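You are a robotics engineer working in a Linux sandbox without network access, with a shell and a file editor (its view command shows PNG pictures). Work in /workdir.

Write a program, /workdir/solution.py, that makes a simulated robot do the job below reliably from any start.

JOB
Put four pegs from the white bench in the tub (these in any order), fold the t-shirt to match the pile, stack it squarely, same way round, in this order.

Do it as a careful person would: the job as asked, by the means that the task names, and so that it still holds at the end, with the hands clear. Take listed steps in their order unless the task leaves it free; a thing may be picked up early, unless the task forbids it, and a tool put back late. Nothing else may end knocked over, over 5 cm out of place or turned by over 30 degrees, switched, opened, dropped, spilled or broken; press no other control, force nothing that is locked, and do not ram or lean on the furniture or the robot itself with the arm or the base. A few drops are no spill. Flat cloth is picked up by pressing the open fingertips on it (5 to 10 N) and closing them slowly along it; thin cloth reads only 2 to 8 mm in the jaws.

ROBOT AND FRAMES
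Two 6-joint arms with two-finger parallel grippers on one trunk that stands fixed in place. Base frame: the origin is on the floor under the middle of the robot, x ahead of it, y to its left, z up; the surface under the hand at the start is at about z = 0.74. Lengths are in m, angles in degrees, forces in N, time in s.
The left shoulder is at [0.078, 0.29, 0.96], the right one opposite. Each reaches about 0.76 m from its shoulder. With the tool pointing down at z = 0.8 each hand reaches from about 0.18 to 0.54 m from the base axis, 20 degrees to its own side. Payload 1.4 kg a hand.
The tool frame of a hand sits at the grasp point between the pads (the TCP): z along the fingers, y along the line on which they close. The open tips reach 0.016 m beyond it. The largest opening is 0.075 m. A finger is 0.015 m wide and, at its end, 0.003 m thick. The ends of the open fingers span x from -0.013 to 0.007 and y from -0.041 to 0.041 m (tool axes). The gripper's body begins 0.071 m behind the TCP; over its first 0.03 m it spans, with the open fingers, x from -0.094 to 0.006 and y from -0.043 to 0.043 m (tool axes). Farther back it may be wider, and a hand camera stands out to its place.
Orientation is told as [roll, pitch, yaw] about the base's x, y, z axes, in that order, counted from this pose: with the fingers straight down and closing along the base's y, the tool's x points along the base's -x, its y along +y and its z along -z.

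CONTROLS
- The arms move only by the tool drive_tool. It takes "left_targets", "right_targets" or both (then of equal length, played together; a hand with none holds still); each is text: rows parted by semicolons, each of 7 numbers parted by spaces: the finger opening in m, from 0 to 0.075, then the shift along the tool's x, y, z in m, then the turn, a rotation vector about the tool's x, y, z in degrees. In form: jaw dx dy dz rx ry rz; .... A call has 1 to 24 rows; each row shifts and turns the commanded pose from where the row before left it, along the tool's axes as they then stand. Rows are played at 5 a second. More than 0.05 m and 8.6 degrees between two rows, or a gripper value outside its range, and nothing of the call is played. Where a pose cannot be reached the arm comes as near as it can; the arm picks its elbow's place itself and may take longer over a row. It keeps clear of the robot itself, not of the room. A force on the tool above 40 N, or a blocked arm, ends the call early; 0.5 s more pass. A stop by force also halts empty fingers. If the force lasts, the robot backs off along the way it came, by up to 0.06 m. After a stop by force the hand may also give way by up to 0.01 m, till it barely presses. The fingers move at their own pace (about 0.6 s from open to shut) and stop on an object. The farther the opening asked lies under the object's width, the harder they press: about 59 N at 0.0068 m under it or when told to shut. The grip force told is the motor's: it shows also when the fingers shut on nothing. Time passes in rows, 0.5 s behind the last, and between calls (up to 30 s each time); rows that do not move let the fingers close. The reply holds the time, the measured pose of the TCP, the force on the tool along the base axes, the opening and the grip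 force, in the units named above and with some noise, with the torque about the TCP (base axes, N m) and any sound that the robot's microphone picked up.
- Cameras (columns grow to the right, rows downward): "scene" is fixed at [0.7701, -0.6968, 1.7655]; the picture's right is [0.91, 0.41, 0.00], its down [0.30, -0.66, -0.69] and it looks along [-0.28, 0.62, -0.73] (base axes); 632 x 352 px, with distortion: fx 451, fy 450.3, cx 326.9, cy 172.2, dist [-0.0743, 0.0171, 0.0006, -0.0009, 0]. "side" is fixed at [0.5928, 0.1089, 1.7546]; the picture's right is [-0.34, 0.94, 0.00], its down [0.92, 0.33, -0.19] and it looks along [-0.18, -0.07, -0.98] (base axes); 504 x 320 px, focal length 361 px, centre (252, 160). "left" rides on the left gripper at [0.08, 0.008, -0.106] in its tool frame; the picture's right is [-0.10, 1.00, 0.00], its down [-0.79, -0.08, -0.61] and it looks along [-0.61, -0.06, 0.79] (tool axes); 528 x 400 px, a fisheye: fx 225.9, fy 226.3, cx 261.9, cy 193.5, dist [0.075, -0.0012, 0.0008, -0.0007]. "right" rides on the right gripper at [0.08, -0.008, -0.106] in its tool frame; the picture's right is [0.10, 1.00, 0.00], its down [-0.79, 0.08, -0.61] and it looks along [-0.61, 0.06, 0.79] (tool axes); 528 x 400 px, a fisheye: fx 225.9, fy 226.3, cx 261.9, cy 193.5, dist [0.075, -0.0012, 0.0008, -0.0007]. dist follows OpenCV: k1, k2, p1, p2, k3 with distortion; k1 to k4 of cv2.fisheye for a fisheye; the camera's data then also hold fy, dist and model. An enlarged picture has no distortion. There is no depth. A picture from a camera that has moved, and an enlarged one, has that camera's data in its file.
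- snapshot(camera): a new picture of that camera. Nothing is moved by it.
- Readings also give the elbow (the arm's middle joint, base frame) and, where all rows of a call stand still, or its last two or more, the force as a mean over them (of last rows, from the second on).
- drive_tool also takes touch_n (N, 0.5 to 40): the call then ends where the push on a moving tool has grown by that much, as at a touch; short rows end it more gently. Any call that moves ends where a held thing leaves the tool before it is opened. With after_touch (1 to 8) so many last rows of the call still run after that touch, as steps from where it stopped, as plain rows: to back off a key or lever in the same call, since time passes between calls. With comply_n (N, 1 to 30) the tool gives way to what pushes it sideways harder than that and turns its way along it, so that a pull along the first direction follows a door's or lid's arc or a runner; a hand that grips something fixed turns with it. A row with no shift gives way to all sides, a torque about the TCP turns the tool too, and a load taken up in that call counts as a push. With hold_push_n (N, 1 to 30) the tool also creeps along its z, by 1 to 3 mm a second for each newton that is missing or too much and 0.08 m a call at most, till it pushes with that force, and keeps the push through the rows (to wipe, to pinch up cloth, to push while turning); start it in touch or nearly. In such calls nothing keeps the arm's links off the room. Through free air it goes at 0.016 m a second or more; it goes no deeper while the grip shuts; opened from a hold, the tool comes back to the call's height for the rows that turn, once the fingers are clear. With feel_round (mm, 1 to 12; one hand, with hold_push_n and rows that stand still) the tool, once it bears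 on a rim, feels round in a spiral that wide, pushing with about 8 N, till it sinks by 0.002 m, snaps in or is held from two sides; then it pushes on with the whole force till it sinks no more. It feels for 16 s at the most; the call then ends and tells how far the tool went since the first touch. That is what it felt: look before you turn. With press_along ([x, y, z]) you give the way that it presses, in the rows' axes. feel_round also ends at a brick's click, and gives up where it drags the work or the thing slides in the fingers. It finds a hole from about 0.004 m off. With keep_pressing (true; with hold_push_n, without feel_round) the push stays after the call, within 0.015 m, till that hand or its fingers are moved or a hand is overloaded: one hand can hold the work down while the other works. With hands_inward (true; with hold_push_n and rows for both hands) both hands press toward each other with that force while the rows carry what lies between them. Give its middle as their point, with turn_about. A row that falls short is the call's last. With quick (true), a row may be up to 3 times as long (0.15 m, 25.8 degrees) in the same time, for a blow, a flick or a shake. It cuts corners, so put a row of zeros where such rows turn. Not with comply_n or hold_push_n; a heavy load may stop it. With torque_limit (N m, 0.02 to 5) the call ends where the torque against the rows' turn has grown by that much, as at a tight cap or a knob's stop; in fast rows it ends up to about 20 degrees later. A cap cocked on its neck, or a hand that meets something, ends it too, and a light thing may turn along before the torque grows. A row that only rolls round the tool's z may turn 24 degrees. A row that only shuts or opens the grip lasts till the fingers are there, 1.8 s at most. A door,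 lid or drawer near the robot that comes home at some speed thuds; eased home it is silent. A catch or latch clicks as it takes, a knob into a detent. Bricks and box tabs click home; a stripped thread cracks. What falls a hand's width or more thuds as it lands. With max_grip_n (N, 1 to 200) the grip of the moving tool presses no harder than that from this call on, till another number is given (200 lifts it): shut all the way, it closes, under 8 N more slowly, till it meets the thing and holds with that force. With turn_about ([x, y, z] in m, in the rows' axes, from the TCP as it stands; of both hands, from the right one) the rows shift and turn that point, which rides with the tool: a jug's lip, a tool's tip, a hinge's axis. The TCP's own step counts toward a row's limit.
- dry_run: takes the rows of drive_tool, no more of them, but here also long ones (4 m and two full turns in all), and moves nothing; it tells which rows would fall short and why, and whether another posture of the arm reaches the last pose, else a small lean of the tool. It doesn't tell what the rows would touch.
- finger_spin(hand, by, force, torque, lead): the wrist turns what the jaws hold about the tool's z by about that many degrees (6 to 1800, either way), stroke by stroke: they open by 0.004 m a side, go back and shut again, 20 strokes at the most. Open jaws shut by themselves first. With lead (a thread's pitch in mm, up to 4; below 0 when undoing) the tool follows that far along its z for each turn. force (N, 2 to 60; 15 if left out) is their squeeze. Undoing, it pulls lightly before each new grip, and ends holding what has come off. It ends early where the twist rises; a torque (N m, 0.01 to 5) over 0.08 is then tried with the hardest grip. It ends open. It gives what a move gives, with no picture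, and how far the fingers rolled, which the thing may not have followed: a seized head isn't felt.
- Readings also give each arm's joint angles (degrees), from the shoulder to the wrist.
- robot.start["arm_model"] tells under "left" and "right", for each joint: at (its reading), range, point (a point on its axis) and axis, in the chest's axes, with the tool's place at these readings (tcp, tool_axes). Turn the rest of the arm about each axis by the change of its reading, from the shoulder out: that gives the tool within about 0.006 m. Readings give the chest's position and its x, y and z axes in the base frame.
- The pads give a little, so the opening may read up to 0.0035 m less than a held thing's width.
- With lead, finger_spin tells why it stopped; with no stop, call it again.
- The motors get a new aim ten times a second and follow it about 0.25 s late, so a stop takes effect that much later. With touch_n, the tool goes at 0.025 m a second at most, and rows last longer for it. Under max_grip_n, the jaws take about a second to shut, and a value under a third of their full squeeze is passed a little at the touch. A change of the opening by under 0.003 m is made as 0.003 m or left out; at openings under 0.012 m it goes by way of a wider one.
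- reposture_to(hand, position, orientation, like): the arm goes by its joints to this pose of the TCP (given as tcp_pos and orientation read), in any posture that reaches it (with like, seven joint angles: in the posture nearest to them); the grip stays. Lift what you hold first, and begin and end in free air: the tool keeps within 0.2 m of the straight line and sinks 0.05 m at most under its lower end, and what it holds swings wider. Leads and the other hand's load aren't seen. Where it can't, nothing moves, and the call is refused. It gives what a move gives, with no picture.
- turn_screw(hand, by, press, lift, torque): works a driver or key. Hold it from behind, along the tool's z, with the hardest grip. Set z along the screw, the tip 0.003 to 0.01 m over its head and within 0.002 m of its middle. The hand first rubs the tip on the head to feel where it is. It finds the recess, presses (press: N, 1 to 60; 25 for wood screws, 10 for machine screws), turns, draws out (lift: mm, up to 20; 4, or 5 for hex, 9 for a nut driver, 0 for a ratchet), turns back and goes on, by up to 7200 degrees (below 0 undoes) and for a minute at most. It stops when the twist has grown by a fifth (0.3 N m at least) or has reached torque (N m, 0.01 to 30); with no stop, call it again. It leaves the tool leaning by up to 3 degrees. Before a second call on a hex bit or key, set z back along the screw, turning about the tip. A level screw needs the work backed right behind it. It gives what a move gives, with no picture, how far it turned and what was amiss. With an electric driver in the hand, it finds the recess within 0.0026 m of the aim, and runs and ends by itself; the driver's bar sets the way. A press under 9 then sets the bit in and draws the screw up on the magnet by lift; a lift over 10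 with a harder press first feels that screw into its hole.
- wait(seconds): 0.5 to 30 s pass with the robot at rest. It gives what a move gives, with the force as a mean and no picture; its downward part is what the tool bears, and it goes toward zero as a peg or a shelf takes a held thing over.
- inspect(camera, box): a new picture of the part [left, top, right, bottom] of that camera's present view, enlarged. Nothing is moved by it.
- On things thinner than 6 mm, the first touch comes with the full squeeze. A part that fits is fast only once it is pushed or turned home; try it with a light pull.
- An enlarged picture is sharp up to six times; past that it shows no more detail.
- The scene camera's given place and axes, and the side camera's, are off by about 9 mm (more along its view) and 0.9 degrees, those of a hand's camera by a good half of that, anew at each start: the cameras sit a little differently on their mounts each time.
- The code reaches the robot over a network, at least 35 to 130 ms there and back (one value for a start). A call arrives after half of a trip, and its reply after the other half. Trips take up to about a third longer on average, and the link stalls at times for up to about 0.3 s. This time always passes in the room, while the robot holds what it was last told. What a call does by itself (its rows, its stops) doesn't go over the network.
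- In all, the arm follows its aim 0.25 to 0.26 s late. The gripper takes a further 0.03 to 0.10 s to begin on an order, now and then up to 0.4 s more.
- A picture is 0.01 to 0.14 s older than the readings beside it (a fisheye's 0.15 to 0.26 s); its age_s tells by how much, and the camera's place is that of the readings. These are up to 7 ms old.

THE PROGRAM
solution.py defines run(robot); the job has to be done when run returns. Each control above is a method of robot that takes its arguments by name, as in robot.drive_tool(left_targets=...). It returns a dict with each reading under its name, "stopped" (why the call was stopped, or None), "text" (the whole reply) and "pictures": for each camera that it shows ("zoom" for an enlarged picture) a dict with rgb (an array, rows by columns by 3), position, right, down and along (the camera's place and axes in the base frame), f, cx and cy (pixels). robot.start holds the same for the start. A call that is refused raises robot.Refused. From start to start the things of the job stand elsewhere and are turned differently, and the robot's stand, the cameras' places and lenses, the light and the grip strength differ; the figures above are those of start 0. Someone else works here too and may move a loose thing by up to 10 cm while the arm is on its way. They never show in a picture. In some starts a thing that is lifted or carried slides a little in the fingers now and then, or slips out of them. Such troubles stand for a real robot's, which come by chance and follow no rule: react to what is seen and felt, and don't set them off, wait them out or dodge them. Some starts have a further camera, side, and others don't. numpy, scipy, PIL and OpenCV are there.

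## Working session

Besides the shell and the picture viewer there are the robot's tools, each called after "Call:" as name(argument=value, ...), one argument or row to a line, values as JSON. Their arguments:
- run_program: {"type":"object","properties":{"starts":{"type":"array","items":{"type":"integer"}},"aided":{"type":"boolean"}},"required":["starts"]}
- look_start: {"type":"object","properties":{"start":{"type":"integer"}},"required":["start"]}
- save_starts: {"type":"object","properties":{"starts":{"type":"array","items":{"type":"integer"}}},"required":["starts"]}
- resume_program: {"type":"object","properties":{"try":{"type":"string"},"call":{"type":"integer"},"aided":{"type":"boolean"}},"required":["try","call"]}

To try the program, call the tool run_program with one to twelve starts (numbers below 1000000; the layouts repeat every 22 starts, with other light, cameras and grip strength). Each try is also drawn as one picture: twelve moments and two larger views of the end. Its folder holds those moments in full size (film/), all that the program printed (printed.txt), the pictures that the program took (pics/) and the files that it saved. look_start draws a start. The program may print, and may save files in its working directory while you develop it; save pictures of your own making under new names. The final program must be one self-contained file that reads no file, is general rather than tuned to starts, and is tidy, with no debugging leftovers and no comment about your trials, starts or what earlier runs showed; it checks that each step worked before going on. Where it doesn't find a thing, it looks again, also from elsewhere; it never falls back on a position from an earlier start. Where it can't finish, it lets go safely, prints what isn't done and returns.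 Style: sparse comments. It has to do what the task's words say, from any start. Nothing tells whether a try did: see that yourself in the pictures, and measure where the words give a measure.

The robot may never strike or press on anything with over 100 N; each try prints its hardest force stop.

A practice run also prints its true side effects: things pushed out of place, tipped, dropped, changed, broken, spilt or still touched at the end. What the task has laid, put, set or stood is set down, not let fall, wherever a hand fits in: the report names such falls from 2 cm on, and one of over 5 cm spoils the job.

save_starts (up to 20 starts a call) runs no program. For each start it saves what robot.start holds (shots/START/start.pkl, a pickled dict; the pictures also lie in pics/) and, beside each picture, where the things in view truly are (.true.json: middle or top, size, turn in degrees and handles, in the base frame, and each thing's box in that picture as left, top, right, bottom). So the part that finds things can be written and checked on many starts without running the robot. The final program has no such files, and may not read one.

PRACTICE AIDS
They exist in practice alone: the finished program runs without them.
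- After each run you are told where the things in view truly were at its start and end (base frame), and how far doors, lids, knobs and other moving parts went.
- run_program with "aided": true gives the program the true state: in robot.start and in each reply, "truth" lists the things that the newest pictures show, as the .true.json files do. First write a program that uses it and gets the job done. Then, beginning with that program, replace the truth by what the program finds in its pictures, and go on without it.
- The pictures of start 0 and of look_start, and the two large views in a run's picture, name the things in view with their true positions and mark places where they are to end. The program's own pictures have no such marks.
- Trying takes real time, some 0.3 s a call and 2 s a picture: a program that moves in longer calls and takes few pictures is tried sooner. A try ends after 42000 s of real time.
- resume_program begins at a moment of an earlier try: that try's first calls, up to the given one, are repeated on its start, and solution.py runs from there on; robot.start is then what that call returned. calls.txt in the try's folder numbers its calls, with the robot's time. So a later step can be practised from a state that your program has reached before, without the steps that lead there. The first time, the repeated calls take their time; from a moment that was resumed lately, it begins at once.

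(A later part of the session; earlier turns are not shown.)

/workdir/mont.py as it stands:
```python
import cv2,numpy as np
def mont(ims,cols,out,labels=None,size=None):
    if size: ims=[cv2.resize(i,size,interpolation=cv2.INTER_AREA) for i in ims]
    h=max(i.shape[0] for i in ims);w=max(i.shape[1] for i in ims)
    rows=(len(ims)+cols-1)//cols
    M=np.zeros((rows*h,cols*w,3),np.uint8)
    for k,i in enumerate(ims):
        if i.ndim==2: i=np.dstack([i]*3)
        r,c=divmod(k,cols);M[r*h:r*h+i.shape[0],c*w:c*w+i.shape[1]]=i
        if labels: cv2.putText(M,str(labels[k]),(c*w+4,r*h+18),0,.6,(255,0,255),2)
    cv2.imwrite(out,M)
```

```bash
cd /workdir && cat sim/bot.py sim/world.py sim/pol.py && cat tmp/k7.py tmp/ed.py
```

```text
# stand-in robot: kinematic arms, local cloth, simple cameras
import sys,pickle,json,glob,os
sys.path[:0]=['/workdir','/workdir/sim']
for _f in('a_kin','b_cam'): exec(compile(open(f'/workdir/src/{_f}.py').read(),f'/workdir/src/{_f}.py','exec'))
from cloth import Cloth,fish
from mont import mont
PILETEX=np.zeros((250,220,3),np.uint8);PILETEX[:]=(48,120,118);fish(PILETEX,110,165,1.);cv2.ellipse(PILETEX,(110,0),(62,55),0,0,180,(30,85,85),3)
class Rig:
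    """cloth + two floating grippers"""
    def __init__(s,near=.27,pile=((.48,-.58),0),seed=0,left=.55,byaw=0,fr=.5,**kw):
        s.fr=fr;s.c=Cloth(**kw);s.rng=np.random.default_rng(seed);s.near=near;s.pile=Frame(*pile);s.t=0;s.awake=1.;s.film=[];s.every=None;s.depth=None;s.tub=None;s.pegs=[];s.got={}
        s.bench=Frame(Frame((0,0),byaw).world([near+.42,left-.72]),byaw);s.setboxes()
        s.cmd={h:[np.array([.3,SIGN[h]*.3,1.3]),DOWNWARD.copy(),OPEN] for h in HANDS};s.p={h:list(v) for h,v in s.cmd.items()};s.f={h:s.cmd[h][0].copy() for h in HANDS}
        s.pin={h:[] for h in HANDS};s.closing={h:False for h in HANDS};s.ten=np.zeros(3);s.geo=9;s.press={h:0 for h in HANDS}
    def setboxes(s): s.c.boxes([(at(s.bench.origin,.64),s.bench.yaw,[.42,.72,.1],s.fr),(at(s.pile.origin,.72),s.pile.yaw,[.122,.1075,.061],.6),([0,0,.87],0,[.125,.38,.03],.3)]+([(at(s.tub.origin,.72),s.tub.yaw,[.065,.055,.07],.3)] if s.tub else []))
    def layers(s,xy):
        X=s.c.X[:,:3].astype(float);T=s.c.T;a=X[T[:,0],:2];u=X[T[:,1],:2]-a;v=X[T[:,2],:2]-a;d=xy-a;den=u[:,0]*v[:,1]-u[:,1]*v[:,0]+1e-15
        p=(d[:,0]*v[:,1]-d[:,1]*v[:,0])/den;q=(u[:,0]*d[:,1]-u[:,1]*d[:,0])/den;B=np.c_[1-p-q,p,q]
        return sorted([(B[t]@X[T[t],2],t,B[t],(u[t],v[t],den[t])) for t in np.where(B.min(1)>=0)[0]],key=lambda l:-l[0])
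    def floor(s,xy): return .781 if (abs(s.pile.local(xy))<[.122,.1075]).all() else .74
    def grab(s,h):
        pos,ax,jaw=s.p[h];F=s.hf(h);z=(pos+ax[:,2]*TIP)[2]
        for f in s.pegs+[s.tub]:
            if f and((z<.756 and(abs(f.local(F.origin))<[.035,.015]).all()) if f is not s.tub else(z<.785 and abs((abs(f.local(F.origin))-[.065,.055]).max())<.018)):
                s.got[h]=(f,F.local(f.origin),f.yaw-F.yaw,.0027 if f is s.tub else .014);return
        tips=[pos+ax[:,2]*TIP+ax[:,1]*k*jaw/2 for k in(-1,0,1)]
        L=[[l for l in s.layers(t[:2]) if l[0]>t[2]-.012] for t in tips];n=[len(l) for l in L]
        if max(n)==0: return
        if min(n[0],n[2])==0 and max(n[0],n[2])>0: k=0 if n[0] else 2;take=s.depth or 8
        else: k=1 if n[1] else 0;take=s.depth or s.rng.choice([2,2,3,4])
        for i,(z,t,b,(u,v,den)) in enumerate(L[k][:take]):
            d=ax[:2,0]*.006;p=(d[0]*v[1]-d[1]*v[0])/den;q=(u[0]*d[1]-u[1]*d[0])/den;db=np.array([-p-q,p,q])
            for e in((-1,1) if abs(db).max()<.45 else(0,)):
                w=b+e*db;x=w@s.c.X[s.c.T[t],:3];o=ax.T@(x-pos)-[0,(k-1)*jaw/2,0]
                s.pin[h].append(dict(v=s.c.T[t],w=w,o=o,k=k-1,i=i,end=np.array([e*.006,0,TIP-.002])+[0,(k-1)*-.003*i,-.003*(min(take,n[k])-1-i)*(k==1)]))
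        if all(s.pin.values()):
            s.geo=min(max(norm(a['w']@s.c.U[a['v']]-b['w']@s.c.U[b['v']]),a['w']@s.c.geo[np.ix_(a['v'],b['v'])]@b['w']-.005) for a in s.pin['left'] for b in s.pin['right'])
    def hf(s,h): p,a,_=s.p[h];return Frame(p+a[:,2]*TIP,heading(a[:,1]))
    def rigid(s):
        for h,(f,xy,yaw,w) in list(s.got.items()):
            R=[(g,f.local(g.origin),g.yaw-f.yaw) for g in s.pegs if f is s.tub and norm(g.origin-f.origin)<.055];F=s.hf(h);f.__init__(F.world(xy),F.yaw+yaw)
            for g,o,y in R: g.__init__(f.world(o),f.yaw+y)
            if s.cmd[h][2]>w+.004 and s.cmd[h][2]>s.p[h][2]: del s.got[h];s.setboxes()
        for h in HANDS:
            p,a,j=s.p[h];t=p+a[:,2]*TIP;d=t[:2]-s.__dict__.setdefault('lt',{}).get(h,t)[:2];s.lt[h]=t;L=s.pile.local(t);g=np.array([.122,.1075])-abs(L)
            if s.pin[h] or t[2]>.795: continue
            for f in s.pegs:
                if h not in s.got and j<.008 and t[2]<.755 and(abs(f.local(t))<[.039,.01]).all(): f.origin=f.origin+d
            if g.min()>.02 and s.press[h]>2: pass
            elif t[2]<.775 and -.008<g.min()<.02: k=g.argmin();n=-s.pile.axes[k]*np.sign(L[k]);d=d*(d@n>0)
            else: continue
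            on=(abs(s.pile.local(s.c.X[:,:2]))<.14).all(1).mean()>.8;s.pile.origin=s.pile.origin+d;s.setboxes()
            if on: s.c.X[:,:2]+=d
    def held(s,h): return np.mean([p['w']@s.c.U[p['v']] for p in s.pin[h][:2]],0) if s.pin[h] else None
    def tick(s):
        c=s.c;s.t+=.025;pos={}
        for h in HANDS:
            s.f[h]=s.f[h]+(s.cmd[h][0]-s.f[h])*.2;pos[h]=s.f[h].copy();ax=s.p[h][1]=s.p[h][1]@turn(turn_of(s.p[h][1].T@s.cmd[h][1])*.2)
            low=pos[h]+ax[:,2]*TIP;pen=s.floor(low)+.002-(low[2]-abs(ax[2,1])*s.p[h][2]/2-abs(ax[2,0])*.008);s.press[h]=max(pen,0)*500;pos[h][2]+=max(pen,0)
        d=pos['left']-pos['right'];T=max(norm(d)-s.geo,0)/(2/500+1/600) if all(s.pin.values()) else 0;s.ten=unit(d)*T
        for h in HANDS:
            s.p[h][0]=pos[h]-SIGN[h]*s.ten/500;j=s.p[h][2];g=s.cmd[h][2]
            if g<j-.002 and not s.closing[h] and not s.pin[h]: s.closing[h]=True;s.grab(h)
            if g>=j-1e-4: s.closing[h]=False
            if g>j+.002 and j>.012 and s.pin[h]: s.pin[h]=[];s.awake=1.5
            s.p[h][2]=j+np.clip(g-j,-.0015 if s.pin[h] else -.003,.003)
        n=0;s.rigid()
        for h in HANDS:
            p,ax,j=s.p[h]
            for q in s.pin[h]:
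                q['o']+=np.clip(q['end']-q['o'],-.0006,.0006);c.PV[n]=q['v'];c.PB[n,:3]=q['w'];c.PC[n]=q['w']@c.X[q['v']];c.PG[n,:3]=p+ax@(q['o']+[0,q['k']*j/2,0]);n+=1
        k=0
        for h in HANDS:
            p,ax,j=s.p[h]
            for a,b,r0,r1 in([[-.012,j/2,-.025],[-.04,j/2,-.07],.008,.03],[[-.012,-j/2,-.025],[-.04,-j/2,-.07],.008,.03],[[-.044,0,-.1],[-.044,0,-.17],.045,.04],[[.087,0,-.116],[0,0,-.118],.018,.01]):
                if norm(c.X[:,:3]-p-ax@a).min()<.09: c.CAP[k,:,:3]=[p+ax@a,ax@(np.array(b)-a),[r0,r1-r0,0]];k+=1
        if n: s.awake=1.5
        if s.awake>0: s.awake-=.025;c.m.set(npin=n,ncap=k);c.run(25)
        if s.every and int(s.t/s.every)!=int((s.t-.025)/s.every) and s.awake>0: s.snap()
    def snap(s,label=None,tilt=0,res=.004):
        box=(.13,.87,-.78,.42);im=s.c.picture(res,box,tilt);P=lambda p:(int((box[3]-p[1])/res),int((box[1]-p[0])/res))
        if not tilt:
            for f,hx,hy in[(s.pile,.122,.1075),(s.bench,.42,.72)]+([(s.tub,.065,.055)] if s.tub else []):
                cv2.polylines(im,[np.array([P(f.world([a*hx,b*hy])) for a,b in((1,1),(1,-1),(-1,-1),(-1,1))])],True,(60,60,200))
            for h in HANDS:
                if s.p[h][0][2]<1.0 or s.pin[h]: cv2.circle(im,P(s.p[h][0]),3,(255,0,0) if h=='left' else(0,0,255),-1)
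        s.film.append((im,label or '%.0f'%s.t))
    def show(s,out='/workdir/v/a.png',cols=6): mont([f[0] for f in s.film],cols,out,[f[1] for f in s.film])
    def move(s,goals,secs):
        a={h:list(s.cmd[h]) for h in goals};n=max(1,round(secs/.025));r={h:turn_of(a[h][1].T@g[1]) for h,g in goals.items()}
        for i in range(1,n+1):
            for h,g in goals.items(): s.cmd[h]=[a[h][0]+(g[0]-a[h][0])*i/n,a[h][1]@turn(r[h]*i/n),g[2] if len(g)>2 else a[h][2]]
            s.tick()
    def point(s,u,d):
        c=s.c;D=norm(c.U-[u,d]);k=np.argsort(D)[:6];A=np.c_[c.U[k]-[u,d],np.ones(6)];return np.linalg.lstsq(A,c.X[k,:3].astype(float),rcond=None)[0][2]
    def score(s,frame=None):
        L=(frame or s.pile).local(s.c.X[:,:2]);lo,hi=L.min(0),L.max(0);neck=s.point(0,.03);top=s.layers(s.point(0,.07)[:2])
        m=np.zeros((400,400),np.uint8)
        for t in s.c.T: cv2.fillConvexPoly(m,(L[t]*500+200).round().astype(np.int32),1)
        (cx,cy),(a,b),ang=cv2.minAreaRect(L.astype(np.float32));sw=abs(wrap(ang,180))>45
        return dict(edges=(np.r_[hi,-lo]-[.122,.1075]*2).round(3).tolist(),size=np.round([b,a] if sw else[a,b],3).tolist(),yaw=round(wrap(ang,90)),fill=round(float(m.sum()*4e-6/((a+.002)*(b+.002))),2),neck=(frame or s.pile).local(neck).round(3).tolist(),
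                    up=bool(top and s.c.front[top[0][1]] and s.c.U[s.c.T[top[0][1]],1].mean()<.12),z=np.percentile(s.c.X[:,2],[0,100]).round(3).tolist())
class Bot(Rig):
    class Refused(Exception): pass
    def __init__(s,sid,err=.003,noside=False,**kw):
        Rig.__init__(s,**kw);S=pickle.load(open(f'/workdir/shots/{sid}/start.pkl','rb'));s.S=S;s.issues=[]
        s.arm={h:Arm(h,S['arm_model'][h],np.array(S['chest position'])) for h in HANDS};s.cam={k:dict(v) for k,v in S['pictures'].items() if not(noside and k=='side')};s.mount={}
        for h in HANDS:
            p,a=s.arm[h].tcp0,s.arm[h].axes0;s.cmd[h]=[p,a,OPEN];s.p[h]=[p,a,OPEN];s.f[h]=p;v=View(s.cam[h],h);s.mount[h]=(a.T@(v.pos-p),a.T@v.axes)
        s.raw={h:s.cmd[h][:2] for h in HANDS};s.off={k:s.rng.normal(0,err,3) for k in s.cam};s.start=dict(S,pictures=s.cam)
    def reply(s,text='',stopped=None,pictures={}):
        o={'time_s':s.t,'text':text,'stopped':stopped,'pictures':pictures,'chest position':s.S['chest position']}
        for h in HANDS:
            p,a,j=s.p[h];q=s.arm[h].solve(p,a)[0];n=len({x['i'] for x in s.pin[h]})
            o.update({h+'_tcp_pos':p.tolist(),h+'_orientation':Rotation.from_matrix(a@DOWNWARD).as_euler('xyz',degrees=True).tolist(),h+'_gripper_width':max(j,.0021*n,s.got[h][3] if h in s.got else 0),h+'_grasp_force':59*(j<.002),
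                      h+'_contact_force':(-SIGN[h]*s.ten+UP*s.press[h]+s.rng.normal(0,1,3)).tolist(),h+'_joint angles':np.insert(q,2,0).tolist()})
        return o
    def drive_tool(s,quick=False,**k):
        R={h:np.array([[float(x) for x in r.split()] for r in k[h+'_targets'].split(';')]) for h in HANDS if h+'_targets' in k};n=len(next(iter(R.values())));assert n<=24;text=''
        for i in range(n):
            G={}
            for h,r in R.items():
                r=r[i];m=3 if quick else 1
                if norm(r[1:4])>.05*m or norm(r[4:])>8.6*m: raise s.Refused(f'row too long {h} {i} {r}')
                p,a=s.raw[h];p,a=s.raw[h]=p+a@r[1:4],a@turn(r[4:]);G[h]=(*s.relax(h,p,a),r[0])
            Q={h:s.arm[h].solve(*G.get(h,s.cmd[h])[:2]) for h in HANDS};B=[s.arm[h].balls(Q[h][0],s.p[h][2]) for h in HANDS]
            bad=[h+' limit '+str(Q[h][0].round()) for h in R if Q[h][1].min()<-.5]
            d=(norm(B[0][:,None,:3]-B[1][:,:3])-B[0][:,None,3]-B[1][:,3]).min()
            if d<-.008: bad.append('meet %.3f'%d)
            for h,b in zip(HANDS,B):
                e=(norm(np.maximum(abs(b[3:,:3]-[0,0,.87])-[.125,.38,.027],0))-b[3:,3]).min()
                if e<-.003: s.issues.append(f'{s.t:.0f} {h} platform {e:.3f}')
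                if (b[:-4,2]-b[:-4,3]).min()<.738: s.issues.append(f'{s.t:.0f} {h} bench')
                if (s.bench.local(b)[:,1]+b[:,3]).max()>.75: s.issues.append(f'{s.t:.0f} {h} wall')
            if bad: text='out of reach '+str(bad);s.issues.append(f'{s.t:.0f} row {i}/{n} {text}');break
            still=all(abs(r[i,1:]).max()<1e-6 for r in R.values());dj=max(abs(G[h][2]-s.p[h][2]) for h in G)
            s.move(G,max(.2,dj/.06) if still else .2)
            if norm(s.ten)>22: s.issues.append(f'{s.t:.0f} tension {norm(s.ten):.0f}')
        s.move({},.6);return s.reply(text)
    def relax(s,h,p,a):
        t=p+a[:,2]*TIP;z=s.floor(s.cmd[h][0]+s.cmd[h][1][:,2]*TIP)-.0035
        if t[2]>=z: return p,a
        q=s.arm[h].solve(p,a)[0];m=q;F=0
        for k in range(4):
            d=s.arm[h].pressing(m);Z=lambda F:(lambda p,a:p[2]+a[2,2]*TIP)(*s.arm[h].forward(q-F*d));F+=(z-Z(F))/(Z(F+1)-Z(F));m=q-F*d
        return s.arm[h].forward(m)
    def reposture_to(s,hand,position,orientation,like=None): s.raw[hand]=(np.array(position),Rotation.from_euler('xyz',orientation,degrees=True).as_matrix()@DOWNWARD);s.move({hand:s.raw[hand]},1);return s.reply()
    def wait(s,seconds): s.move({},seconds);return s.reply()
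    def camera(s,name):
        d=dict(s.cam[name])
        if name in HANDS:
            p,a,_=s.p[name];d['position']=p+a@s.mount[name][0];d['right'],d['down'],d['along']=(a@s.mount[name][1]).T
        return d
    def render(s,d,name):
        v=View(d,name);v.pos=v.pos+s.off[name];w,h=v.size;key=(name,round(d['f'],1),round(d['cx'],1),w,h);C=s.__dict__.setdefault('rays',{})
        if key not in C: C[key]=cv2.resize(v.local_rays(np.dstack(np.meshgrid((np.arange(w//4)+.5)*w/(w//4)-.5,(np.arange(h//4)+.5)*h/(h//4)-.5))).astype(np.float32),(w,h))
        ray=C[key]@v.axes.T.astype(np.float32);rz=np.minimum(ray[...,2],-1e-3);im=np.zeros((h,w,3),np.float32);im[:]=(190,135,95);Z=np.full((h,w),9,np.float32)
        def slab(f,half,z,col):
            t=(z-v.pos[2])/rz;L=f.local(v.pos[:2]+ray[...,:2]*t[...,None]).astype(np.float32);m=(abs(L[...,0])<half[0])&(abs(L[...,1])<half[1])&(t>0);Z[m]=t[m]
            im[m]=col if col is not None else cv2.remap(PILETEX,110-L[...,1]*1000,125-L[...,0]*1000,cv2.INTER_LINEAR)[m]
        slab(s.bench,(.42,.72),.739,(205,203,198))
        for z in(.745,.763): slab(s.pile,(.122,.1075),z,(28,80,78))
        slab(s.pile,(.122,.1075),.78,None)
        if s.tub:
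            for z in(.75,.79): slab(s.tub,(.065,.055),z,(175,140,25))
        for f in s.pegs: slab(f,(.039,.009),.75,(160,45,35))
        slab(Frame((0,0),0),(.125,.38),.9,(70,70,72))
        c=s.c;X=c.X[:,:3].astype(float);z,I,A=c.draw(v.project(X),norm(X-v.pos),np.c_[c.U,.45+.55*abs(c.normals()@[-.3,.35,.89]),X[:,2]],c.T,w,h);m=z<Z
        im[m]=c.colour(z,I,A,max(.6,.008*v.focal[0]/norm(X.mean(0)-v.pos)))[m];Z=np.minimum(Z,z)
        for hand in HANDS:
            for k,b in enumerate(s.arm[hand].balls(s.arm[hand].solve(*s.p[hand][:2])[0],s.p[hand][2])):
                r=b[:3]-v.pos;l=norm(r)
                if l>.06 and r@v.axes[:,2]>0: im[(ray@(r/l).astype(np.float32)>np.sqrt(1-min(.75*b[3]/l,.99)**2))&(Z>l-b[3])]=(215,215,215) if k in(0,1,5,6,7) else(50,50,50)
        return dict(d,rgb=np.clip(cv2.GaussianBlur(im,(0,0),.6)+s.rng.normal(0,1.5,im.shape),0,255).astype(np.uint8))
    def snapshot(s,camera): s.move({},.1);return s.reply(pictures={camera:s.render(s.camera(camera),camera)})
    def inspect(s,camera,box):
        s.move({},.1);d=s.camera(camera);v=View(d,camera);l,t,r,b=box;R=v.local_rays(np.array([[l,t],[r,t],[l,b],[r,b]])-.5);xy=R[:,:2]/np.maximum(R[:,2:],.3);lo,hi=xy.min(0),xy.max(0)
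        f=min((v.size/(hi-lo)).min(),v.focal[0]*6);c=v.size/2-(lo+hi)/2*f
        d={k:d[k] for k in('position','right','down','along','rgb')};d.update(f=f,cx=c[0],cy=c[1]);return s.reply(pictures={'zoom':s.render(d,camera)})
# stand-in worlds for the 22 layouts
from bot import *
def truth(s):
    T={}
    for f in glob.glob(f'/workdir/shots/{s}/pics/*.true.json'):
        for t in json.load(open(f))['things']: t.pop('box',None);T[json.dumps(t)]=t
    return list(T.values())
NEAR={0:.27,1:.23,2:.2,4:.25,5:.14,6:.26,7:.16,8:.25,9:.22,10:.27,11:.14,12:.29,13:.12,14:.2,15:.27,16:.22,17:.26,18:.14,19:.21,20:.2,21:.16,3:.2}
PILE={16:(.416,-.532),11:(.468,-.615),14:(.479,-.642),17:(.461,-.575),18:(.396,-.473),12:(.55,-.46),0:(.6,-.6)}
def world(sid,seed=0,pegs=True,flat=None,**kw):
    T=truth(sid);rng=np.random.default_rng(seed+sid);L=sid%22
    b=Bot(sid,near=NEAR[L],pile=(PILE.get(L,(.48,-.56)),rng.uniform(-18,18)),seed=seed,left=.65 if L in(21,6,1,12,16) else .47,**kw)
    b.tub=[Frame(t['top'],t['yaw']) for t in T if t['name']=='peg tub'][0]
    if pegs: b.pegs=[Frame(t['centre'],t['yaw']) for t in T if t['name']=='peg']
    else: b.tub=Frame((.48,.39),0)
    b.setboxes();c=[t['centre'] for t in T if t['name']=='teal t-shirt'][0]
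    H=np.load('/workdir/sim/heaps.npy');X=H[rng.integers(len(H))].astype(float);X[:,:2]=Frame(c,rng.uniform(0,360)).world(X[:,:2]-X[:,:2].mean(0));b.c.place(X);b.awake=.2
    if flat: b.c.flat(flat[:2],*flat[2:])
    return b
def heap(seed):
    r=Rig(near=.1,pile=((.5,-2),0),seed=seed);g=r.rng;r.c.flat((.55,0),g.uniform(0,360),g.choice([-1,1]));h='left';r.depth=2
    for k in range(12):
        p=r.c.X[g.integers(r.c.N),:2].astype(float);G=lambda p,z,j:{h:(at(p,z),DOWNWARD,j)}
        r.move(G(p,.9,.04),.3);r.move({},.5);r.move(G(p,.752,.04),.3);r.move({},.4);r.move(G(p,.755,0),.7);r.move(G((.55,0),1.35,0),1.2);r.move({},.8)
        r.move({h:(at((.55,0),.84),facing(g.uniform(-170,170)),0)},1.2);r.move({},.3);r.move({h:(*r.cmd[h][:2],.04)},.3);r.move(G((.55,0),1.1,.04),.8)
        if k and np.ptp(r.c.X[:,:2],axis=0).max()<.25+.01*k: break
    return r.c.X[:,:3].copy()
if __name__=='__main__':
    from multiprocessing import Pool
    H=Pool(2).map(heap,range(24));np.save('/workdir/sim/heaps.npy',H);print([(np.ptp(X,axis=0)*100).round().astype(int).tolist() for X in H])
# fast closed loop of the spreading policy on the bare rig
from t2 import *
import time
for _f in sorted(glob.glob('/workdir/src/[c-y]_*.py')): exec(compile(open(_f).read(),_f,'exec'))
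def log(*a): pass
def draw(*a): pass
G=Grid((.08,-.5),(.95,.5),.003);BASE=np.array([[.06,.3],[.06,-.3]])
def mask(r):
    m=np.zeros(G.xy.shape[:2],np.uint8);P=((r.c.X[:,:2]-G.low)/G.step*8)[:,::-1].round().astype(np.int32)
    for t in r.c.T: cv2.fillConvexPoly(m,P[t],1,8,3)
    return filled(morph(m,cv2.MORPH_OPEN,1))
def go(r,pair,T,tw=None): r.move({h:(pair[i]+UP*TIP,r.cmd[h][1] if tw is None else facing(tw[i]+swivel(pair))) for i,h in enumerate(HANDS)},T)
def act(r,kind,pinches):
    pts=np.array([p.point for p in pinches])+r.rng.normal(0,.003,(2,2));out=np.array([p.outward for p in pinches]);tw=wrap(out-90-swivel(pts),180)
    pinch(r,{h:(pts[i]+.021*way(out[i]),tw[i]+swivel(pts)) for i,h in enumerate(HANDS)},.042);H=[r.held(h) for h in HANDS]
    if any(x is None for x in H): let(r);return None,H
    lane=.08 if kind=='side' else .02;span=min(norm(pts[0]-pts[1]),.316 if kind=='side' else .54)
    go(r,at(pts,.84),.4,tw);go(r,abreast((pts.mean(0)+[.42,lane])/2,1.04,span,swivel(pts)/2),.6,tw);go(r,abreast([.42,lane],[1.29,1.205] if kind=='side' else 1.23,span),.6,tw);r.move({},.6)
    if kind=='side':
        c=max(r.near,.285);f=np.array([.135,.051]);y=lane+.107-np.array([0,span])
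        for x,z,T in[([.69,.69],[1.28,1.195],.6),([.56,.57],[1.08,1.0],.85),([c-.01,c+.025],[.94,.86],1.15),([c-.042,c-.008],[.925,.845],.6),(c+.1*f,.752+f,.35),(c+.55*f,.755+.65*f,.4),(c+f-.008,.77+0*f,.45)]: go(r,np.c_[x,y,z],T)
        let(r);return None,H
    span=min(r.geo,.54);go(r,abreast([.42,lane],1.23,span),.5);r.move({},.5);e=max(r.near+.05,.3) if kind=='hem' else max(r.near+.025,.26)
    for x,z,T in((.69,1.21,.6),(.55,1.,.55),(e+.07,.82,.65),(e,.76,.4)): go(r,abreast([x,lane],z,span),T)
    let(r);return abreast([e,lane],0,span)[:,:2],H
def episode(seed,N=10):
    g=np.random.default_rng(seed);r=Rig(near=g.uniform(.15,.28),pile=((.5,-.6),0),seed=seed,c=g.uniform(.016,.023),mu=g.uniform(.35,.7))
    H=np.load('/workdir/sim/heaps.npy');X=H[seed%len(H)].astype(float);X[:,:2]=Frame((.47,-.1),g.uniform(0,360)).world(X[:,:2]-X[:,:2].mean(0));r.c.place(X);r.move({},.3)
    class B: body=None
    S=Shirt(B);film=[]
    for k in range(N):
        sh=Shape(G,mask(r));im=r.c.picture(.005,(.17,.85,-.36,.38))
        if k and kind=='side' and matches(sh.outline,ONE_SIDE_IN,4)[0].score>1.1: film.append((im,'OK'));return k,film
        for kind,pair in S.choices(sh):
            pair=pair if kind=='side' or abs(swivel(pair))<90 else pair[::-1];P=[sh.pinch(c) for c in pair];pts=np.array([p.point for p in P])
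            if abs(swivel(pts))<125 and(pts[:,0]>r.near+.012).all() and(norm(pts-BASE)<.675).all(): break
        cv2.polylines(im,[np.int32(([.85,.38]-pts)[:,::-1]/.005)],False,(0,255,255));film.append((im,'%d %s'%(seed,kind)));S.kind=kind;S.held,H=act(r,kind,P)
    return 99,film
if __name__=='__main__':
    from multiprocessing import Pool
    cv2.setNumThreads(0);R=Pool(2).map(episode,range(int(sys.argv[1]),int(sys.argv[2])),1);print([x[0] for x in R]);F=sum((x[1] for x in R),[]);mont([x[0] for x in F],13,'/workdir/v/a.png',[x[1] for x in F])
exec(open('/workdir/dev.py').read())
V={}
def log(*a): pass
class R: start=start(11)
b=Body(R);b.room.boxes['tub']=Frame((.48,.38),0),TUB_HALF,BENCH,TUB_RIM
for yaw in(0,8,16):
  for lane in(-.06,-.02,.02,.08):
    o=[]
    for end in(.27,.3,.33):
        F=Frame(Frame((end,lane),yaw).world([.209,0]),yaw);pts=F.world(SIDE_GRIPS)
        h=Hold(b,[Pinch(p,yaw+a) for p,a in zip(pts,(77,135))],[at(pts,.84),abreast((pts.mean(0)+[.42,.08])/2,1.04,.325,swivel(pts)/2),abreast([.42,.08],1.23,.325)]);o.append(h.plan and round(h.plan.cost,1))
    print(yaw,lane,o)
def sub(f,a,b,n=1):
    p='/workdir/'+(f if '/' in f else 'src/'+f+'.py');s=open(p).read();assert s.count(a)>=1,(f,a[:70]);assert n!=1 or s.count(a)==1,('many',f,a[:70]);open(p,'w').write(s.replace(a,b))
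def cut(f,a,b,new):
    p='/workdir/'+(f if '/' in f else 'src/'+f+'.py');s=open(p).read();i=s.index(a);j=s.index(b,i) if b else len(s);open(p,'w').write(s[:i]+new+s[j:])
```

```bash
cd /workdir && cat src/b_cam.py src/d_see.py dev.py
```

```text
# ---------------------------------------------------------------- cameras

class View:
    """One picture with its lens and its (correctable) pose."""

    def __init__(self, picture, name):
        self.name = name
        self.rgb = np.ascontiguousarray(picture["rgb"], np.uint8)
        self.pos = np.array(picture["position"], float)
        axes = np.array([picture["right"], picture["down"], picture["along"]], float).T
        self.axes = Rotation.from_matrix(axes).as_matrix()
        self.focal = np.array([picture["f"], picture.get("fy", picture["f"])], float)
        self.centre = np.array([picture["cx"], picture["cy"]], float) - 0.5
        self.model = picture.get("model")
        self.dist = np.array(picture.get("dist", np.zeros(5)), float)
        self.size = np.array(self.rgb.shape[1::-1])

    def _bend(self, xy):
        k, r2 = self.dist, (xy ** 2).sum(-1, keepdims=True)
        x, y = xy[..., :1], xy[..., 1:]
        shear = np.concatenate([2 * k[2] * x * y + k[3] * (r2 + 2 * x * x),
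                                k[2] * (r2 + 2 * y * y) + 2 * k[3] * x * y], -1)
        return xy * (1 + r2 * (k[0] + r2 * (k[1] + r2 * k[4]))) + shear

    def _spread(self, angle):
        k, a2 = self.dist, angle ** 2
        return angle * (1 + a2 * (k[0] + a2 * (k[1] + a2 * (k[2] + a2 * k[3]))))

    def project(self, points):
        c = (np.asarray(points, float) - self.pos) @ self.axes
        if self.model == "fisheye":
            r = norm(c[..., :2])[..., None] + 1e-12
            angle = np.arctan2(r, c[..., 2:])
            xy, seen = c[..., :2] / r * self._spread(angle), angle < 1.05
        else:
            xy = c[..., :2] / np.maximum(c[..., 2:], 1e-6)
            seen = norm(xy)[..., None] < 1.6
            xy = self._bend(np.clip(xy, -2, 2))
        return np.where(seen, xy * self.focal + self.centre, -1e4)

    def local_rays(self, pixels):
        goal = (np.asarray(pixels, float) - self.centre) / self.focal
        if self.model == "fisheye":
            r = norm(goal)[..., None] + 1e-12
            table = np.linspace(0, 1.5, 300)
            angle = np.interp(r, self._spread(table), table)
            return np.concatenate([goal / r * np.sin(angle), np.cos(angle)], -1)
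        xy = goal.copy()
        for _ in range(10):
            xy += goal - self._bend(xy)
        return unit(np.concatenate([xy, np.ones_like(xy[..., :1])], -1))

    def ground(self, pixels, z=BENCH):
        rays = self.local_rays(pixels) @ self.axes.T
        return (self.pos + rays * ((z - self.pos[2]) / np.minimum(rays[..., 2], -1e-3))[..., None])[..., :2]

    def inside(self, pixels, border=0):
        return ((pixels >= border) & (pixels <= self.size - 1 - border)).all(-1)
# ---------------------------------------------------------------- seeing

COLOURS = {
    "cloth": lambda r, g, b: (g > 1.3 * r + 0.015) & (b > 1.2 * r) & (g > 0.78 * b),
    "red": lambda r, g, b: (r > 1.55 * g + 0.03) & (r > 1.5 * b) & (g - b < 0.33 * (r - g)),
    "yellow": lambda r, g, b: (b < 0.58 * g - 0.012) & (g > 0.62 * r) & (r > 0.95 * g),
    "ochre": lambda r, g, b: (b < 0.8 * g - 0.012) & (r > 0.92 * g) & (r < 1.3 * g) & (g > 0.35),
    "floor": lambda r, g, b: (r > 1.2 * g + 0.01) & (g > 1.12 * b),
    "white": lambda r, g, b: (g > 0.4) & (r < 1.2 * g) & (g < 1.15 * r) & (g < 1.3 * b) & (b < 1.2 * g),
}
MARK_HEIGHT = {"peg": BENCH + 0.008, "tub": BENCH + 0.028, "print": BENCH + 0.04}

Mark = namedtuple("Mark", "kind frame ray")
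Outline = namedtuple("Outline", "points normals")
Match = namedtuple("Match", "score frame found")


class Grid:
    """A metric raster over a part of the bench."""

    def __init__(self, low, high, step):
        self.low, self.step = np.array(low, float), step
        self.xy = np.dstack(np.meshgrid(*(np.arange(a, b, step) for a, b in zip(low, high)), indexing="ij"))

    def sample(self, image, points):
        cells = np.moveaxis((np.asarray(points) - self.low) / self.step, -1, 0)
        return ndimage.map_coordinates(image.astype(np.float32), cells.reshape(2, -1), order=1).reshape(cells.shape[1:])

    def within(self, frame, half):
        return (abs(frame.local(self.xy)) < half).all(-1)

    def blobs(self, mask, least):
        """The connected parts of a mask that have at least this area, the largest first."""
        _, labels, stats, _ = cv2.connectedComponentsWithStats(mask.astype(np.uint8))
        areas = stats[:, cv2.CC_STAT_AREA] * self.step ** 2
        return [labels == k for k in np.argsort(-areas) if k and areas[k] >= least]

    def outline(self, mask):
        rings = cv2.findContours(mask.astype(np.uint8), cv2.RETR_EXTERNAL, cv2.CHAIN_APPROX_NONE)[0]
        ring = self.low + max(rings, key=len)[:, 0, ::-1] * self.step
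        points, normals = outline_of(ndimage.gaussian_filter1d(ring, 1, axis=0, mode="wrap"))
        return Outline(points + normals * self.step / 2, normals)


def morph(mask, operation, cells):
    disc = cv2.getStructuringElement(cv2.MORPH_ELLIPSE, (2 * cells + 1,) * 2)
    return cv2.morphologyEx(mask.astype(np.uint8), operation, disc) > 0


def filled(mask, convex=False):
    solid = np.zeros(mask.shape, np.uint8)
    for ring in cv2.findContours(mask.astype(np.uint8), cv2.RETR_EXTERNAL, cv2.CHAIN_APPROX_SIMPLE)[0]:
        cv2.fillPoly(solid, [cv2.convexHull(ring) if convex else ring], 1)
    return solid > 0


def box_of(points):
    """The least rectangle round the points: a frame along its length, and its size."""
    centre, size, angle = cv2.minAreaRect(np.float32(points))
    return Frame(centre, angle + 90 * (size[0] < size[1])), np.sort(size)[::-1]


def corners_of(half):
    return np.array([[1, 1], [-1, 1], [-1, -1], [1, -1]]) * half


def outline_of(polygon):
    """Points a centimetre apart along a closed line, anticlockwise, with outward normals."""
    ring = np.vstack([polygon, polygon[:1]])
    if cv2.contourArea(np.float32(ring), True) < 0:
        ring = ring[::-1]
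    along = np.r_[0, np.cumsum(norm(np.diff(ring, axis=0)))]
    marks = np.linspace(0, along[-1], max(int(along[-1] / 0.01), 4), endpoint=False)
    points = np.c_[np.interp(marks, along, ring[:, 0]), np.interp(marks, along, ring[:, 1])]
    return Outline(points, way(heading(np.roll(points, -1, 0) - np.roll(points, 1, 0)) - 90))


def settle(outline, shape, frame):
    """Slides a shape onto those stretches of an outline that nearly agree with it."""
    tree = cKDTree(np.c_[shape.points, 0.02 * shape.normals])
    for reach in (0.03, 0.022, 0.016, 0.014, 0.014):
        points = frame.local(outline.points)
        gap, near = tree.query(np.c_[points, 0.02 * outline.normals @ frame.axes.T])
        normals, weight = shape.normals[near], np.maximum(1 - (gap / reach) ** 2, 0)
        slope = np.c_[normals, points[:, 0] * normals[:, 1] - points[:, 1] * normals[:, 0]] * weight[:, None]
        miss = ((points - shape.points[near]) * normals).sum(1)
        step = np.linalg.solve(slope.T @ slope + np.diag([0.3, 0.3, 0.01]), slope.T @ (miss * weight))
        frame = Frame(frame.world(step[:2]), frame.yaw + np.degrees(step[2]))
    ring = np.float32(shape.points)
    beyond = sum(cv2.pointPolygonTest(ring, point, True) < -0.018 for point in points.tolist())
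    seen = cKDTree(np.c_[points, 0.02 * outline.normals @ frame.axes.T]).query(tree.data)[0] < 0.017
    return Match(0.01 * (np.maximum(1 - (gap / 0.02) ** 2, 0).sum() - 0.5 * beyond), frame, seen)


def matches(outline, shape, count=8):
    """The best ways to lay a shape on an outline, by letting edges of like direction vote."""
    centre, middle = outline.points.mean(0), shape.points.mean(0)
    turns = np.round((heading(outline.normals)[:, None] - heading(shape.normals)) / 4).astype(int)
    turns = (turns[..., None] + np.arange(-2, 3)) % 90
    turned = np.array([Frame((0, 0), 4 * k).world(shape.points - middle) for k in range(90)])
    cells = (outline.points - centre)[:, None, None] - turned[turns, np.arange(len(shape.points))[:, None]]
    cells = np.round(cells / 0.01).astype(int) + 32
    keep = ((cells >= 0) & (cells < 64)).all(-1)
    votes = np.bincount((turns * 4096 + cells[..., 0] * 64 + cells[..., 1])[keep], minlength=90 * 4096)
    votes = cv2.blur(votes.reshape(-1, 64).astype(np.float32), (3, 3)).reshape(90, 64, 64)
    found = []
    for _ in range(count):
        k, i, j = np.unravel_index(votes.argmax(), votes.shape)
        votes[np.arange(k - 3, k + 4) % 90, max(i - 5, 0):i + 6, max(j - 5, 0):j + 6] = 0
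        guess = Frame(centre + 0.01 * np.array([i - 32, j - 32]), 4 * k)
        found.append(settle(outline, shape, Frame(guess.world(-middle), guess.yaw)))
    return sorted(found, key=lambda match: -match.score)


class Sight(View):
    """A picture together with the arms' posture, sorted into colours."""

    def __init__(self, picture, name, body):
        super().__init__(picture, name)
        self.joints, self.jaws = {h: body.joints(h) for h in HANDS}, {h: body.width(h) for h in HANDS}
        pos, axes = body.reading(name) if name in HANDS else (np.zeros(3), np.eye(3))
        self.mount = axes.T @ (self.pos - pos), axes.T @ self.axes
        self.seat = name, name in HANDS and abs(self.joints[name] - PARK).max() < 4
        self.masks = {}
        patch = self.project(at(Grid((0.3, -0.65), (0.8, 0.4), 0.02).xy, BENCH))
        patch = self.rgb[tuple(patch[self.inside(patch)].astype(int).T[::-1])]
        patch = patch if len(patch) > 20 else self.rgb[::8, ::8].reshape(-1, 3)
        white = np.median(patch[patch.min(1) >= np.percentile(patch.min(1), 80)], 0)
        self.colour = np.moveaxis(self.rgb / np.float32(np.maximum(white, 1)), -1, 0)
        self.masks["clear"] = self.unhidden(body)

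    def unhidden(self, body):
        """Where neither an arm nor the trunk is in the way."""
        clear = np.ones(self.rgb.shape[:2], np.float32)
        ring = way(np.arange(0, 360, 30))
        edge = outline_of(corners_of(TRUNK_HALF)).points
        shapes = [np.vstack([at(edge, TRUNK_TOP), at(edge, TRUNK_TOP - 0.04)])]
        for hand in HANDS:
            balls = body.arm[hand].balls(self.joints[hand], self.jaws[hand])
            if hand == self.name:
                pos, axes = body.reading(hand)
                side = np.array([[0.005, 0.022], [0.034, -0.05], [0.022, -0.1], [0, -0.15]]) + [self.jaws[hand] / 2, 0]
                edge = outline_of(np.vstack([side, side[::-1] * [-1, 1]])).points
                shapes.append(pos + 0.006 * axes[:, 0] + edge @ axes[:, 1:].T)
                balls = balls[:9]
            for ball in balls:
                ray = unit(ball[:3] - self.pos)
                across = unit(np.cross(ray, [0.6, 0.8, 0.01]))
                shapes.append(ball[:3] + (ball[3] + 0.015) * ring @ [across, np.cross(ray, across)])
        for pixels in map(self.project, shapes):
            pixels = pixels[pixels[:, 0] > -9e3]
            if len(pixels) > 2:
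                cv2.fillConvexPoly(clear, cv2.convexHull(np.int32(pixels)), 0)
        return clear

    def mask(self, colour):
        if colour not in self.masks:
            if colour == "garment":
                mask = filled(morph(self.mask("cloth"), cv2.MORPH_CLOSE, 1))
            elif colour == "tub":
                mask = filled(morph(self.mask("yellow"), cv2.MORPH_CLOSE, 2), convex=True)
            elif colour == "print":
                mask = self.mask("ochre") * filled(morph(self.mask("cloth"), cv2.MORPH_CLOSE, 2), convex=True)
            elif colour == "peg":
                mask = self.mask("red") > self.mask("tub")
            else:
                mask = COLOURS[colour](*self.colour)
            self.masks[colour] = mask.astype(np.float32)
        return self.masks[colour]

    def map(self, colours, grid, z):
        """These masks as they fall on the grid at height z."""
        pixels = self.project(at(grid.xy, z)).astype(np.float32)
        return [cv2.remap(self.mask(colour), pixels, None, cv2.INTER_LINEAR) for colour in colours]

    def marks(self, kinds=tuple(MARK_HEIGHT)):
        """The pegs, the tub and the yellow of a shirt's print, where they are wholly in view."""
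        found = []
        for kind in kinds:
            mask = morph(self.mask(kind), cv2.MORPH_CLOSE, 2).astype(np.uint8)
            for ring in cv2.findContours(mask, cv2.RETR_EXTERNAL, cv2.CHAIN_APPROX_NONE)[0]:
                ring = ring[:, 0]
                if len(ring) < 14 or not self.inside(ring, 2).all() or not self.mask("clear")[tuple(ring.T[::-1])].all():
                    continue
                hull = self.ground(cv2.convexHull(ring)[:, 0], MARK_HEIGHT[kind])
                box, (length, width) = box_of(hull)
                fits = {"peg": 0.05 < length < 0.115 and 0.007 < width < 0.048,
                        "tub": 0.11 < length < 0.22 and 0.085 < width < 0.19,
                        "print": 0.09 < length < 0.18 and 0.018 < width < 0.06}[kind]
                if fits and 0.1 < box.origin[0] < 0.9 and abs(box.origin[1]) < 0.8 \
                        and self.local_rays(ring)[:, 2].min() > 0.52:
                    mass = cv2.moments(np.float32(hull * 1000))
                    centre = np.array([mass["m10"], mass["m01"]]) / mass["m00"] / 1000
                    yaw = heading([mass["mu20"] - mass["mu02"], 2 * mass["mu11"]]) / 2
                    found.append(Mark(kind, Frame(centre, yaw), unit(at(centre, MARK_HEIGHT[kind]) - self.pos) @ self.axes))
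        return found


def footprint(sights, colour, grid, heights, unseen=0.0):
    """How surely each cell has the colour at all these heights; steep views count the most."""
    total, weights = unseen * 1e-6, 1e-6
    for sight in sights:
        shown, clear = np.min([sight.map((colour, "clear"), grid, z) for z in heights], 0)
        slant = ((grid.xy - sight.pos[:2]) ** 2).sum(-1) / (sight.pos[2] - BENCH) ** 2
        weight = (clear > 0.99) / (0.15 + slant)
        total, weights = total + shown * weight, weights + weight
    return total / weights


class Eyes:
    """Takes pictures, and works out from shared marks where the cameras and the hands truly are."""

    def __init__(self, body):
        self.body = body
        self.cameras = [name for name in ("side", "scene") + HANDS if name in body.now["pictures"]]
        self.errors = {}

    def camera_pose(self, name, joints, mount, error):
        pos, axes = self.body.arm[name].forward(joints) if name in HANDS else (np.zeros(3), np.eye(3))
        return pos + axes @ (mount[0] + error[3:]), axes @ mount[1] @ turn(error[:3])

    def correct(self, sight):
        error = self.errors.get(sight.seat, np.zeros(6))
        sight.pos, sight.axes = self.camera_pose(sight.name, sight.joints.get(sight.name), sight.mount, error)
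        return sight

    def look(self, name):
        reply = self.body.robot.snapshot(camera=name)
        self.body.now = {**self.body.now, **reply}
        keep(name, self.body.now)  #DEV
        return self.correct(Sight(reply["pictures"][name], name, self.body))

    def overview(self):
        return [self.look(name) for name in self.cameras]

    def viewpoints(self, sight, marks, count):
        """Unlike working postures of one arm from which its camera sees many of the marks."""
        hand, arm, dice = sight.name, self.body.arm[sight.name], np.random.default_rng(0)
        pos = dice.uniform([0.25, -0.2, 0.88], [0.65, 0.35, 1.1], (1500, 3)) * [1, SIGN[hand], 1]
        out = arm.bearing(pos)
        axes = facing(out + dice.uniform(-100, 100, 1500), dice.uniform(0, 55, 1500), out + dice.normal(0, 25, 1500))
        joints, room = arm.solve(pos, axes)
        clear = np.minimum(*self.body.gaps({hand: joints}, dict.fromkeys(HANDS, OPEN))[hand]).min(1)
        joints = joints[(room.min(1) > 8) & (clear > 0.045)]
        pos, axes = self.camera_pose(hand, joints, sight.mount, np.zeros(6))
        lines = (marks - pos[:, None]) @ axes
        x, y, z = np.moveaxis(unit(lines), -1, 0)
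        worth = (((z > 0.66) & (y > -0.62) & (y < 0.5 * abs(x) - 0.28)) / np.sqrt(norm(lines))).sum(1) + 0.01
        chosen, novelty = [], np.full(len(joints), 90.0)
        for _ in range(count):
            chosen.append(joints[np.argmax(worth * novelty ** 2)])
            novelty = np.minimum(novelty, norm(joints - chosen[-1]))
        return sorted(chosen, key=lambda q: -q[5])

    def pair_marks(self, sights, reach):
        """Tells which marks in these pictures are the same thing."""
        things, sightings = [], []
        for sight in sights:
            marks = sight.marks()
            shifts = [xy - m.frame.origin for m in marks for kind, xy in things if kind == m.kind]
            shifts = np.array([shift for shift in shifts if norm(shift) < reach] or [np.zeros(2)])
            agreement = np.maximum(0.035 - norm(shifts[:, None] - shifts), 0).sum(1)
            shift = shifts[np.argmax(agreement - 0.1 * norm(shifts))]
            for mark in marks:
                gaps = [norm(xy - mark.frame.origin - shift) + (kind != mark.kind) for kind, xy in things]
                number = int(np.argmin(gaps + [0.045]))
                if number == len(things):
                    things.append((mark.kind, mark.frame.origin + shift))
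                sightings.append((sight, number, mark.ray))
        return things, sightings

    def calibrate(self, sights):
        """Fits the joints' offsets, the cameras' seats and the marks' places to all sightings at once."""
        for reach in (0.1, 0.02):
            things, sightings = self.pair_marks(sights, reach)
            if len(sightings) < len(things) + 6:
                raise Failure("too few things are in view to calibrate on")
            groups = {}
            for sight, number, ray in sightings:
                groups.setdefault(sight.seat, []).append((sight, sight.joints.get(sight.name, 0), number, ray))
            groups = {seat: [np.array(column) for column in zip(*rows)] for seat, rows in groups.items()}
            places = np.array([at(xy, MARK_HEIGHT[kind]) for kind, xy in things])
            spread = np.concatenate([[1.0, 1.4, 1.6, 2.1, 1.4, 2.1] * 2]
                                    + [np.repeat([0.4, 0.003] if name in HANDS else [0.55, 0.007], 3) for name, _ in groups]
                                    + [[0.05, 0.05, 0.001 if kind == "peg" else 0.004] for kind, _ in things])

            def misfit(x):
                bias, errors, shifts = np.split(x * spread, [12, 12 + 6 * len(groups)])
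                self.errors = dict(zip(groups, errors.reshape(-1, 6)))
                for hand, offsets in zip(HANDS, bias.reshape(2, 6)):
                    self.body.arm[hand].bias = offsets
                parts = [x]
                for seat, (seen_in, joints, numbers, rays) in groups.items():
                    pos, axes = self.camera_pose(seat[0], joints, seen_in[0].mount, self.errors[seat])
                    lines = (places + shifts.reshape(-1, 3))[numbers] - pos
                    blur = np.array([0.001 if things[k][0] == "peg" else 0.003 for k in numbers])
                    miss = (unit(lines) - apply(axes, rays)) / np.hypot(0.002, blur / norm(lines))[:, None]
                    parts.append((miss / (1 + (miss ** 2).sum(1, keepdims=True) / 9) ** 0.35).ravel())
                return np.concatenate(parts)

            misfit(optimize.least_squares(misfit, np.zeros(len(spread)), max_nfev=60).x)
            for sight in sights:
                self.correct(sight)
import glob,pickle,json,sys,os
for _f in sorted(glob.glob('/workdir/src/[a-y]_*.py')): exec(compile(open(_f).read(),_f,'exec'))
from mont import mont
np.set_printoptions(precision=4,suppress=True,linewidth=170)
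def start(s): return pickle.load(open(f'/workdir/shots/{s}/start.pkl','rb'))
def truth(s):
    T={}
    for f in glob.glob(f'/workdir/shots/{s}/pics/*.true.json'):
        for t in json.load(open(f))['things']:
            t.pop('box',None); T[json.dumps(t)]=t
    return list(T.values())
def load(png,name=None):
    d=json.load(open(png[:-4]+'.json'));d['rgb']=cv2.imread(png)[...,::-1]
    return View(d,name or png.split('_')[-1][:-4])
def ortho(v,x0=-.1,x1=1.1,y0=-1,y1=.7,res=.004,z=.74):
    X,Y=np.meshgrid(np.arange(x1,x0,-res),np.arange(y1,y0,-res),indexing='ij')
    p=v.project(np.dstack([X,Y,X*0+z])).astype(np.float32)
    return cv2.remap(v.rgb,p[...,0],p[...,1],cv2.INTER_LINEAR)[...,::-1].copy()
```

```bash
cd /workdir && export OPENBLAS_NUM_THREADS=1 && sed -e 's/for yaw in(0,8,16)/for yaw in(4,8,12,16)/' -e 's/for lane in(-.06,-.02,.02,.08)/for lane in(-.09,-.06,-.03,0,.03)/' -e 's/(.27,.3,.33)/(.26,.285,.31,.335)/' tmp/k7.py | python3 - ; python3 show.py runs/014_start11 runs/014_start14 runs/014_start12 runs/014_start2 res=.006 cols=14
```

```text
4 -0.09 [np.float64(1.4), np.float64(1.6), np.float64(1.7), None]
4 -0.06 [np.float64(1.5), None, np.float64(1.8), None]
4 -0.03 [None, np.float64(1.7), None, None]
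4 0 [np.float64(2.0), np.float64(2.0), np.float64(2.2), None]
4 0.03 [None, np.float64(2.4), None, None]
8 -0.09 [np.float64(1.3), np.float64(1.4), np.float64(1.5), np.float64(1.7)]
8 -0.06 [np.float64(1.6), np.float64(1.4), np.float64(1.6), np.float64(1.8)]
8 -0.03 [np.float64(1.7), np.float64(1.5), np.float64(1.7), np.float64(1.9)]
8 0 [np.float64(2.8), None, np.float64(1.9), np.float64(2.1)]
8 0.03 [None, None, np.float64(2.2), np.float64(2.3)]
12 -0.09 [np.float64(1.7), np.float64(1.3), np.float64(1.4), np.float64(1.5)]
12 -0.06 [np.float64(2.1), np.float64(1.3), np.float64(1.4), np.float64(1.5)]
12 -0.03 [np.float64(3.7), np.float64(1.6), np.float64(1.5), np.float64(1.6)]
12 0 [np.float64(7.1), None, None, np.float64(1.8)]
12 0.03 [np.float64(11.9), None, np.float64(2.0), np.float64(2.1)]
16 -0.09 [np.float64(4.1), np.float64(1.3), np.float64(1.3), np.float64(1.4)]
16 -0.06 [np.float64(8.4), np.float64(1.3), np.float64(1.4), np.float64(1.4)]
16 -0.03 [np.float64(15.4), np.float64(1.9), None, np.float64(1.5)]
16 0 [None, np.float64(2.2), None, np.float64(1.6)]
16 0.03 [None, np.float64(3.1), np.float64(2.2), np.float64(1.8)]
```

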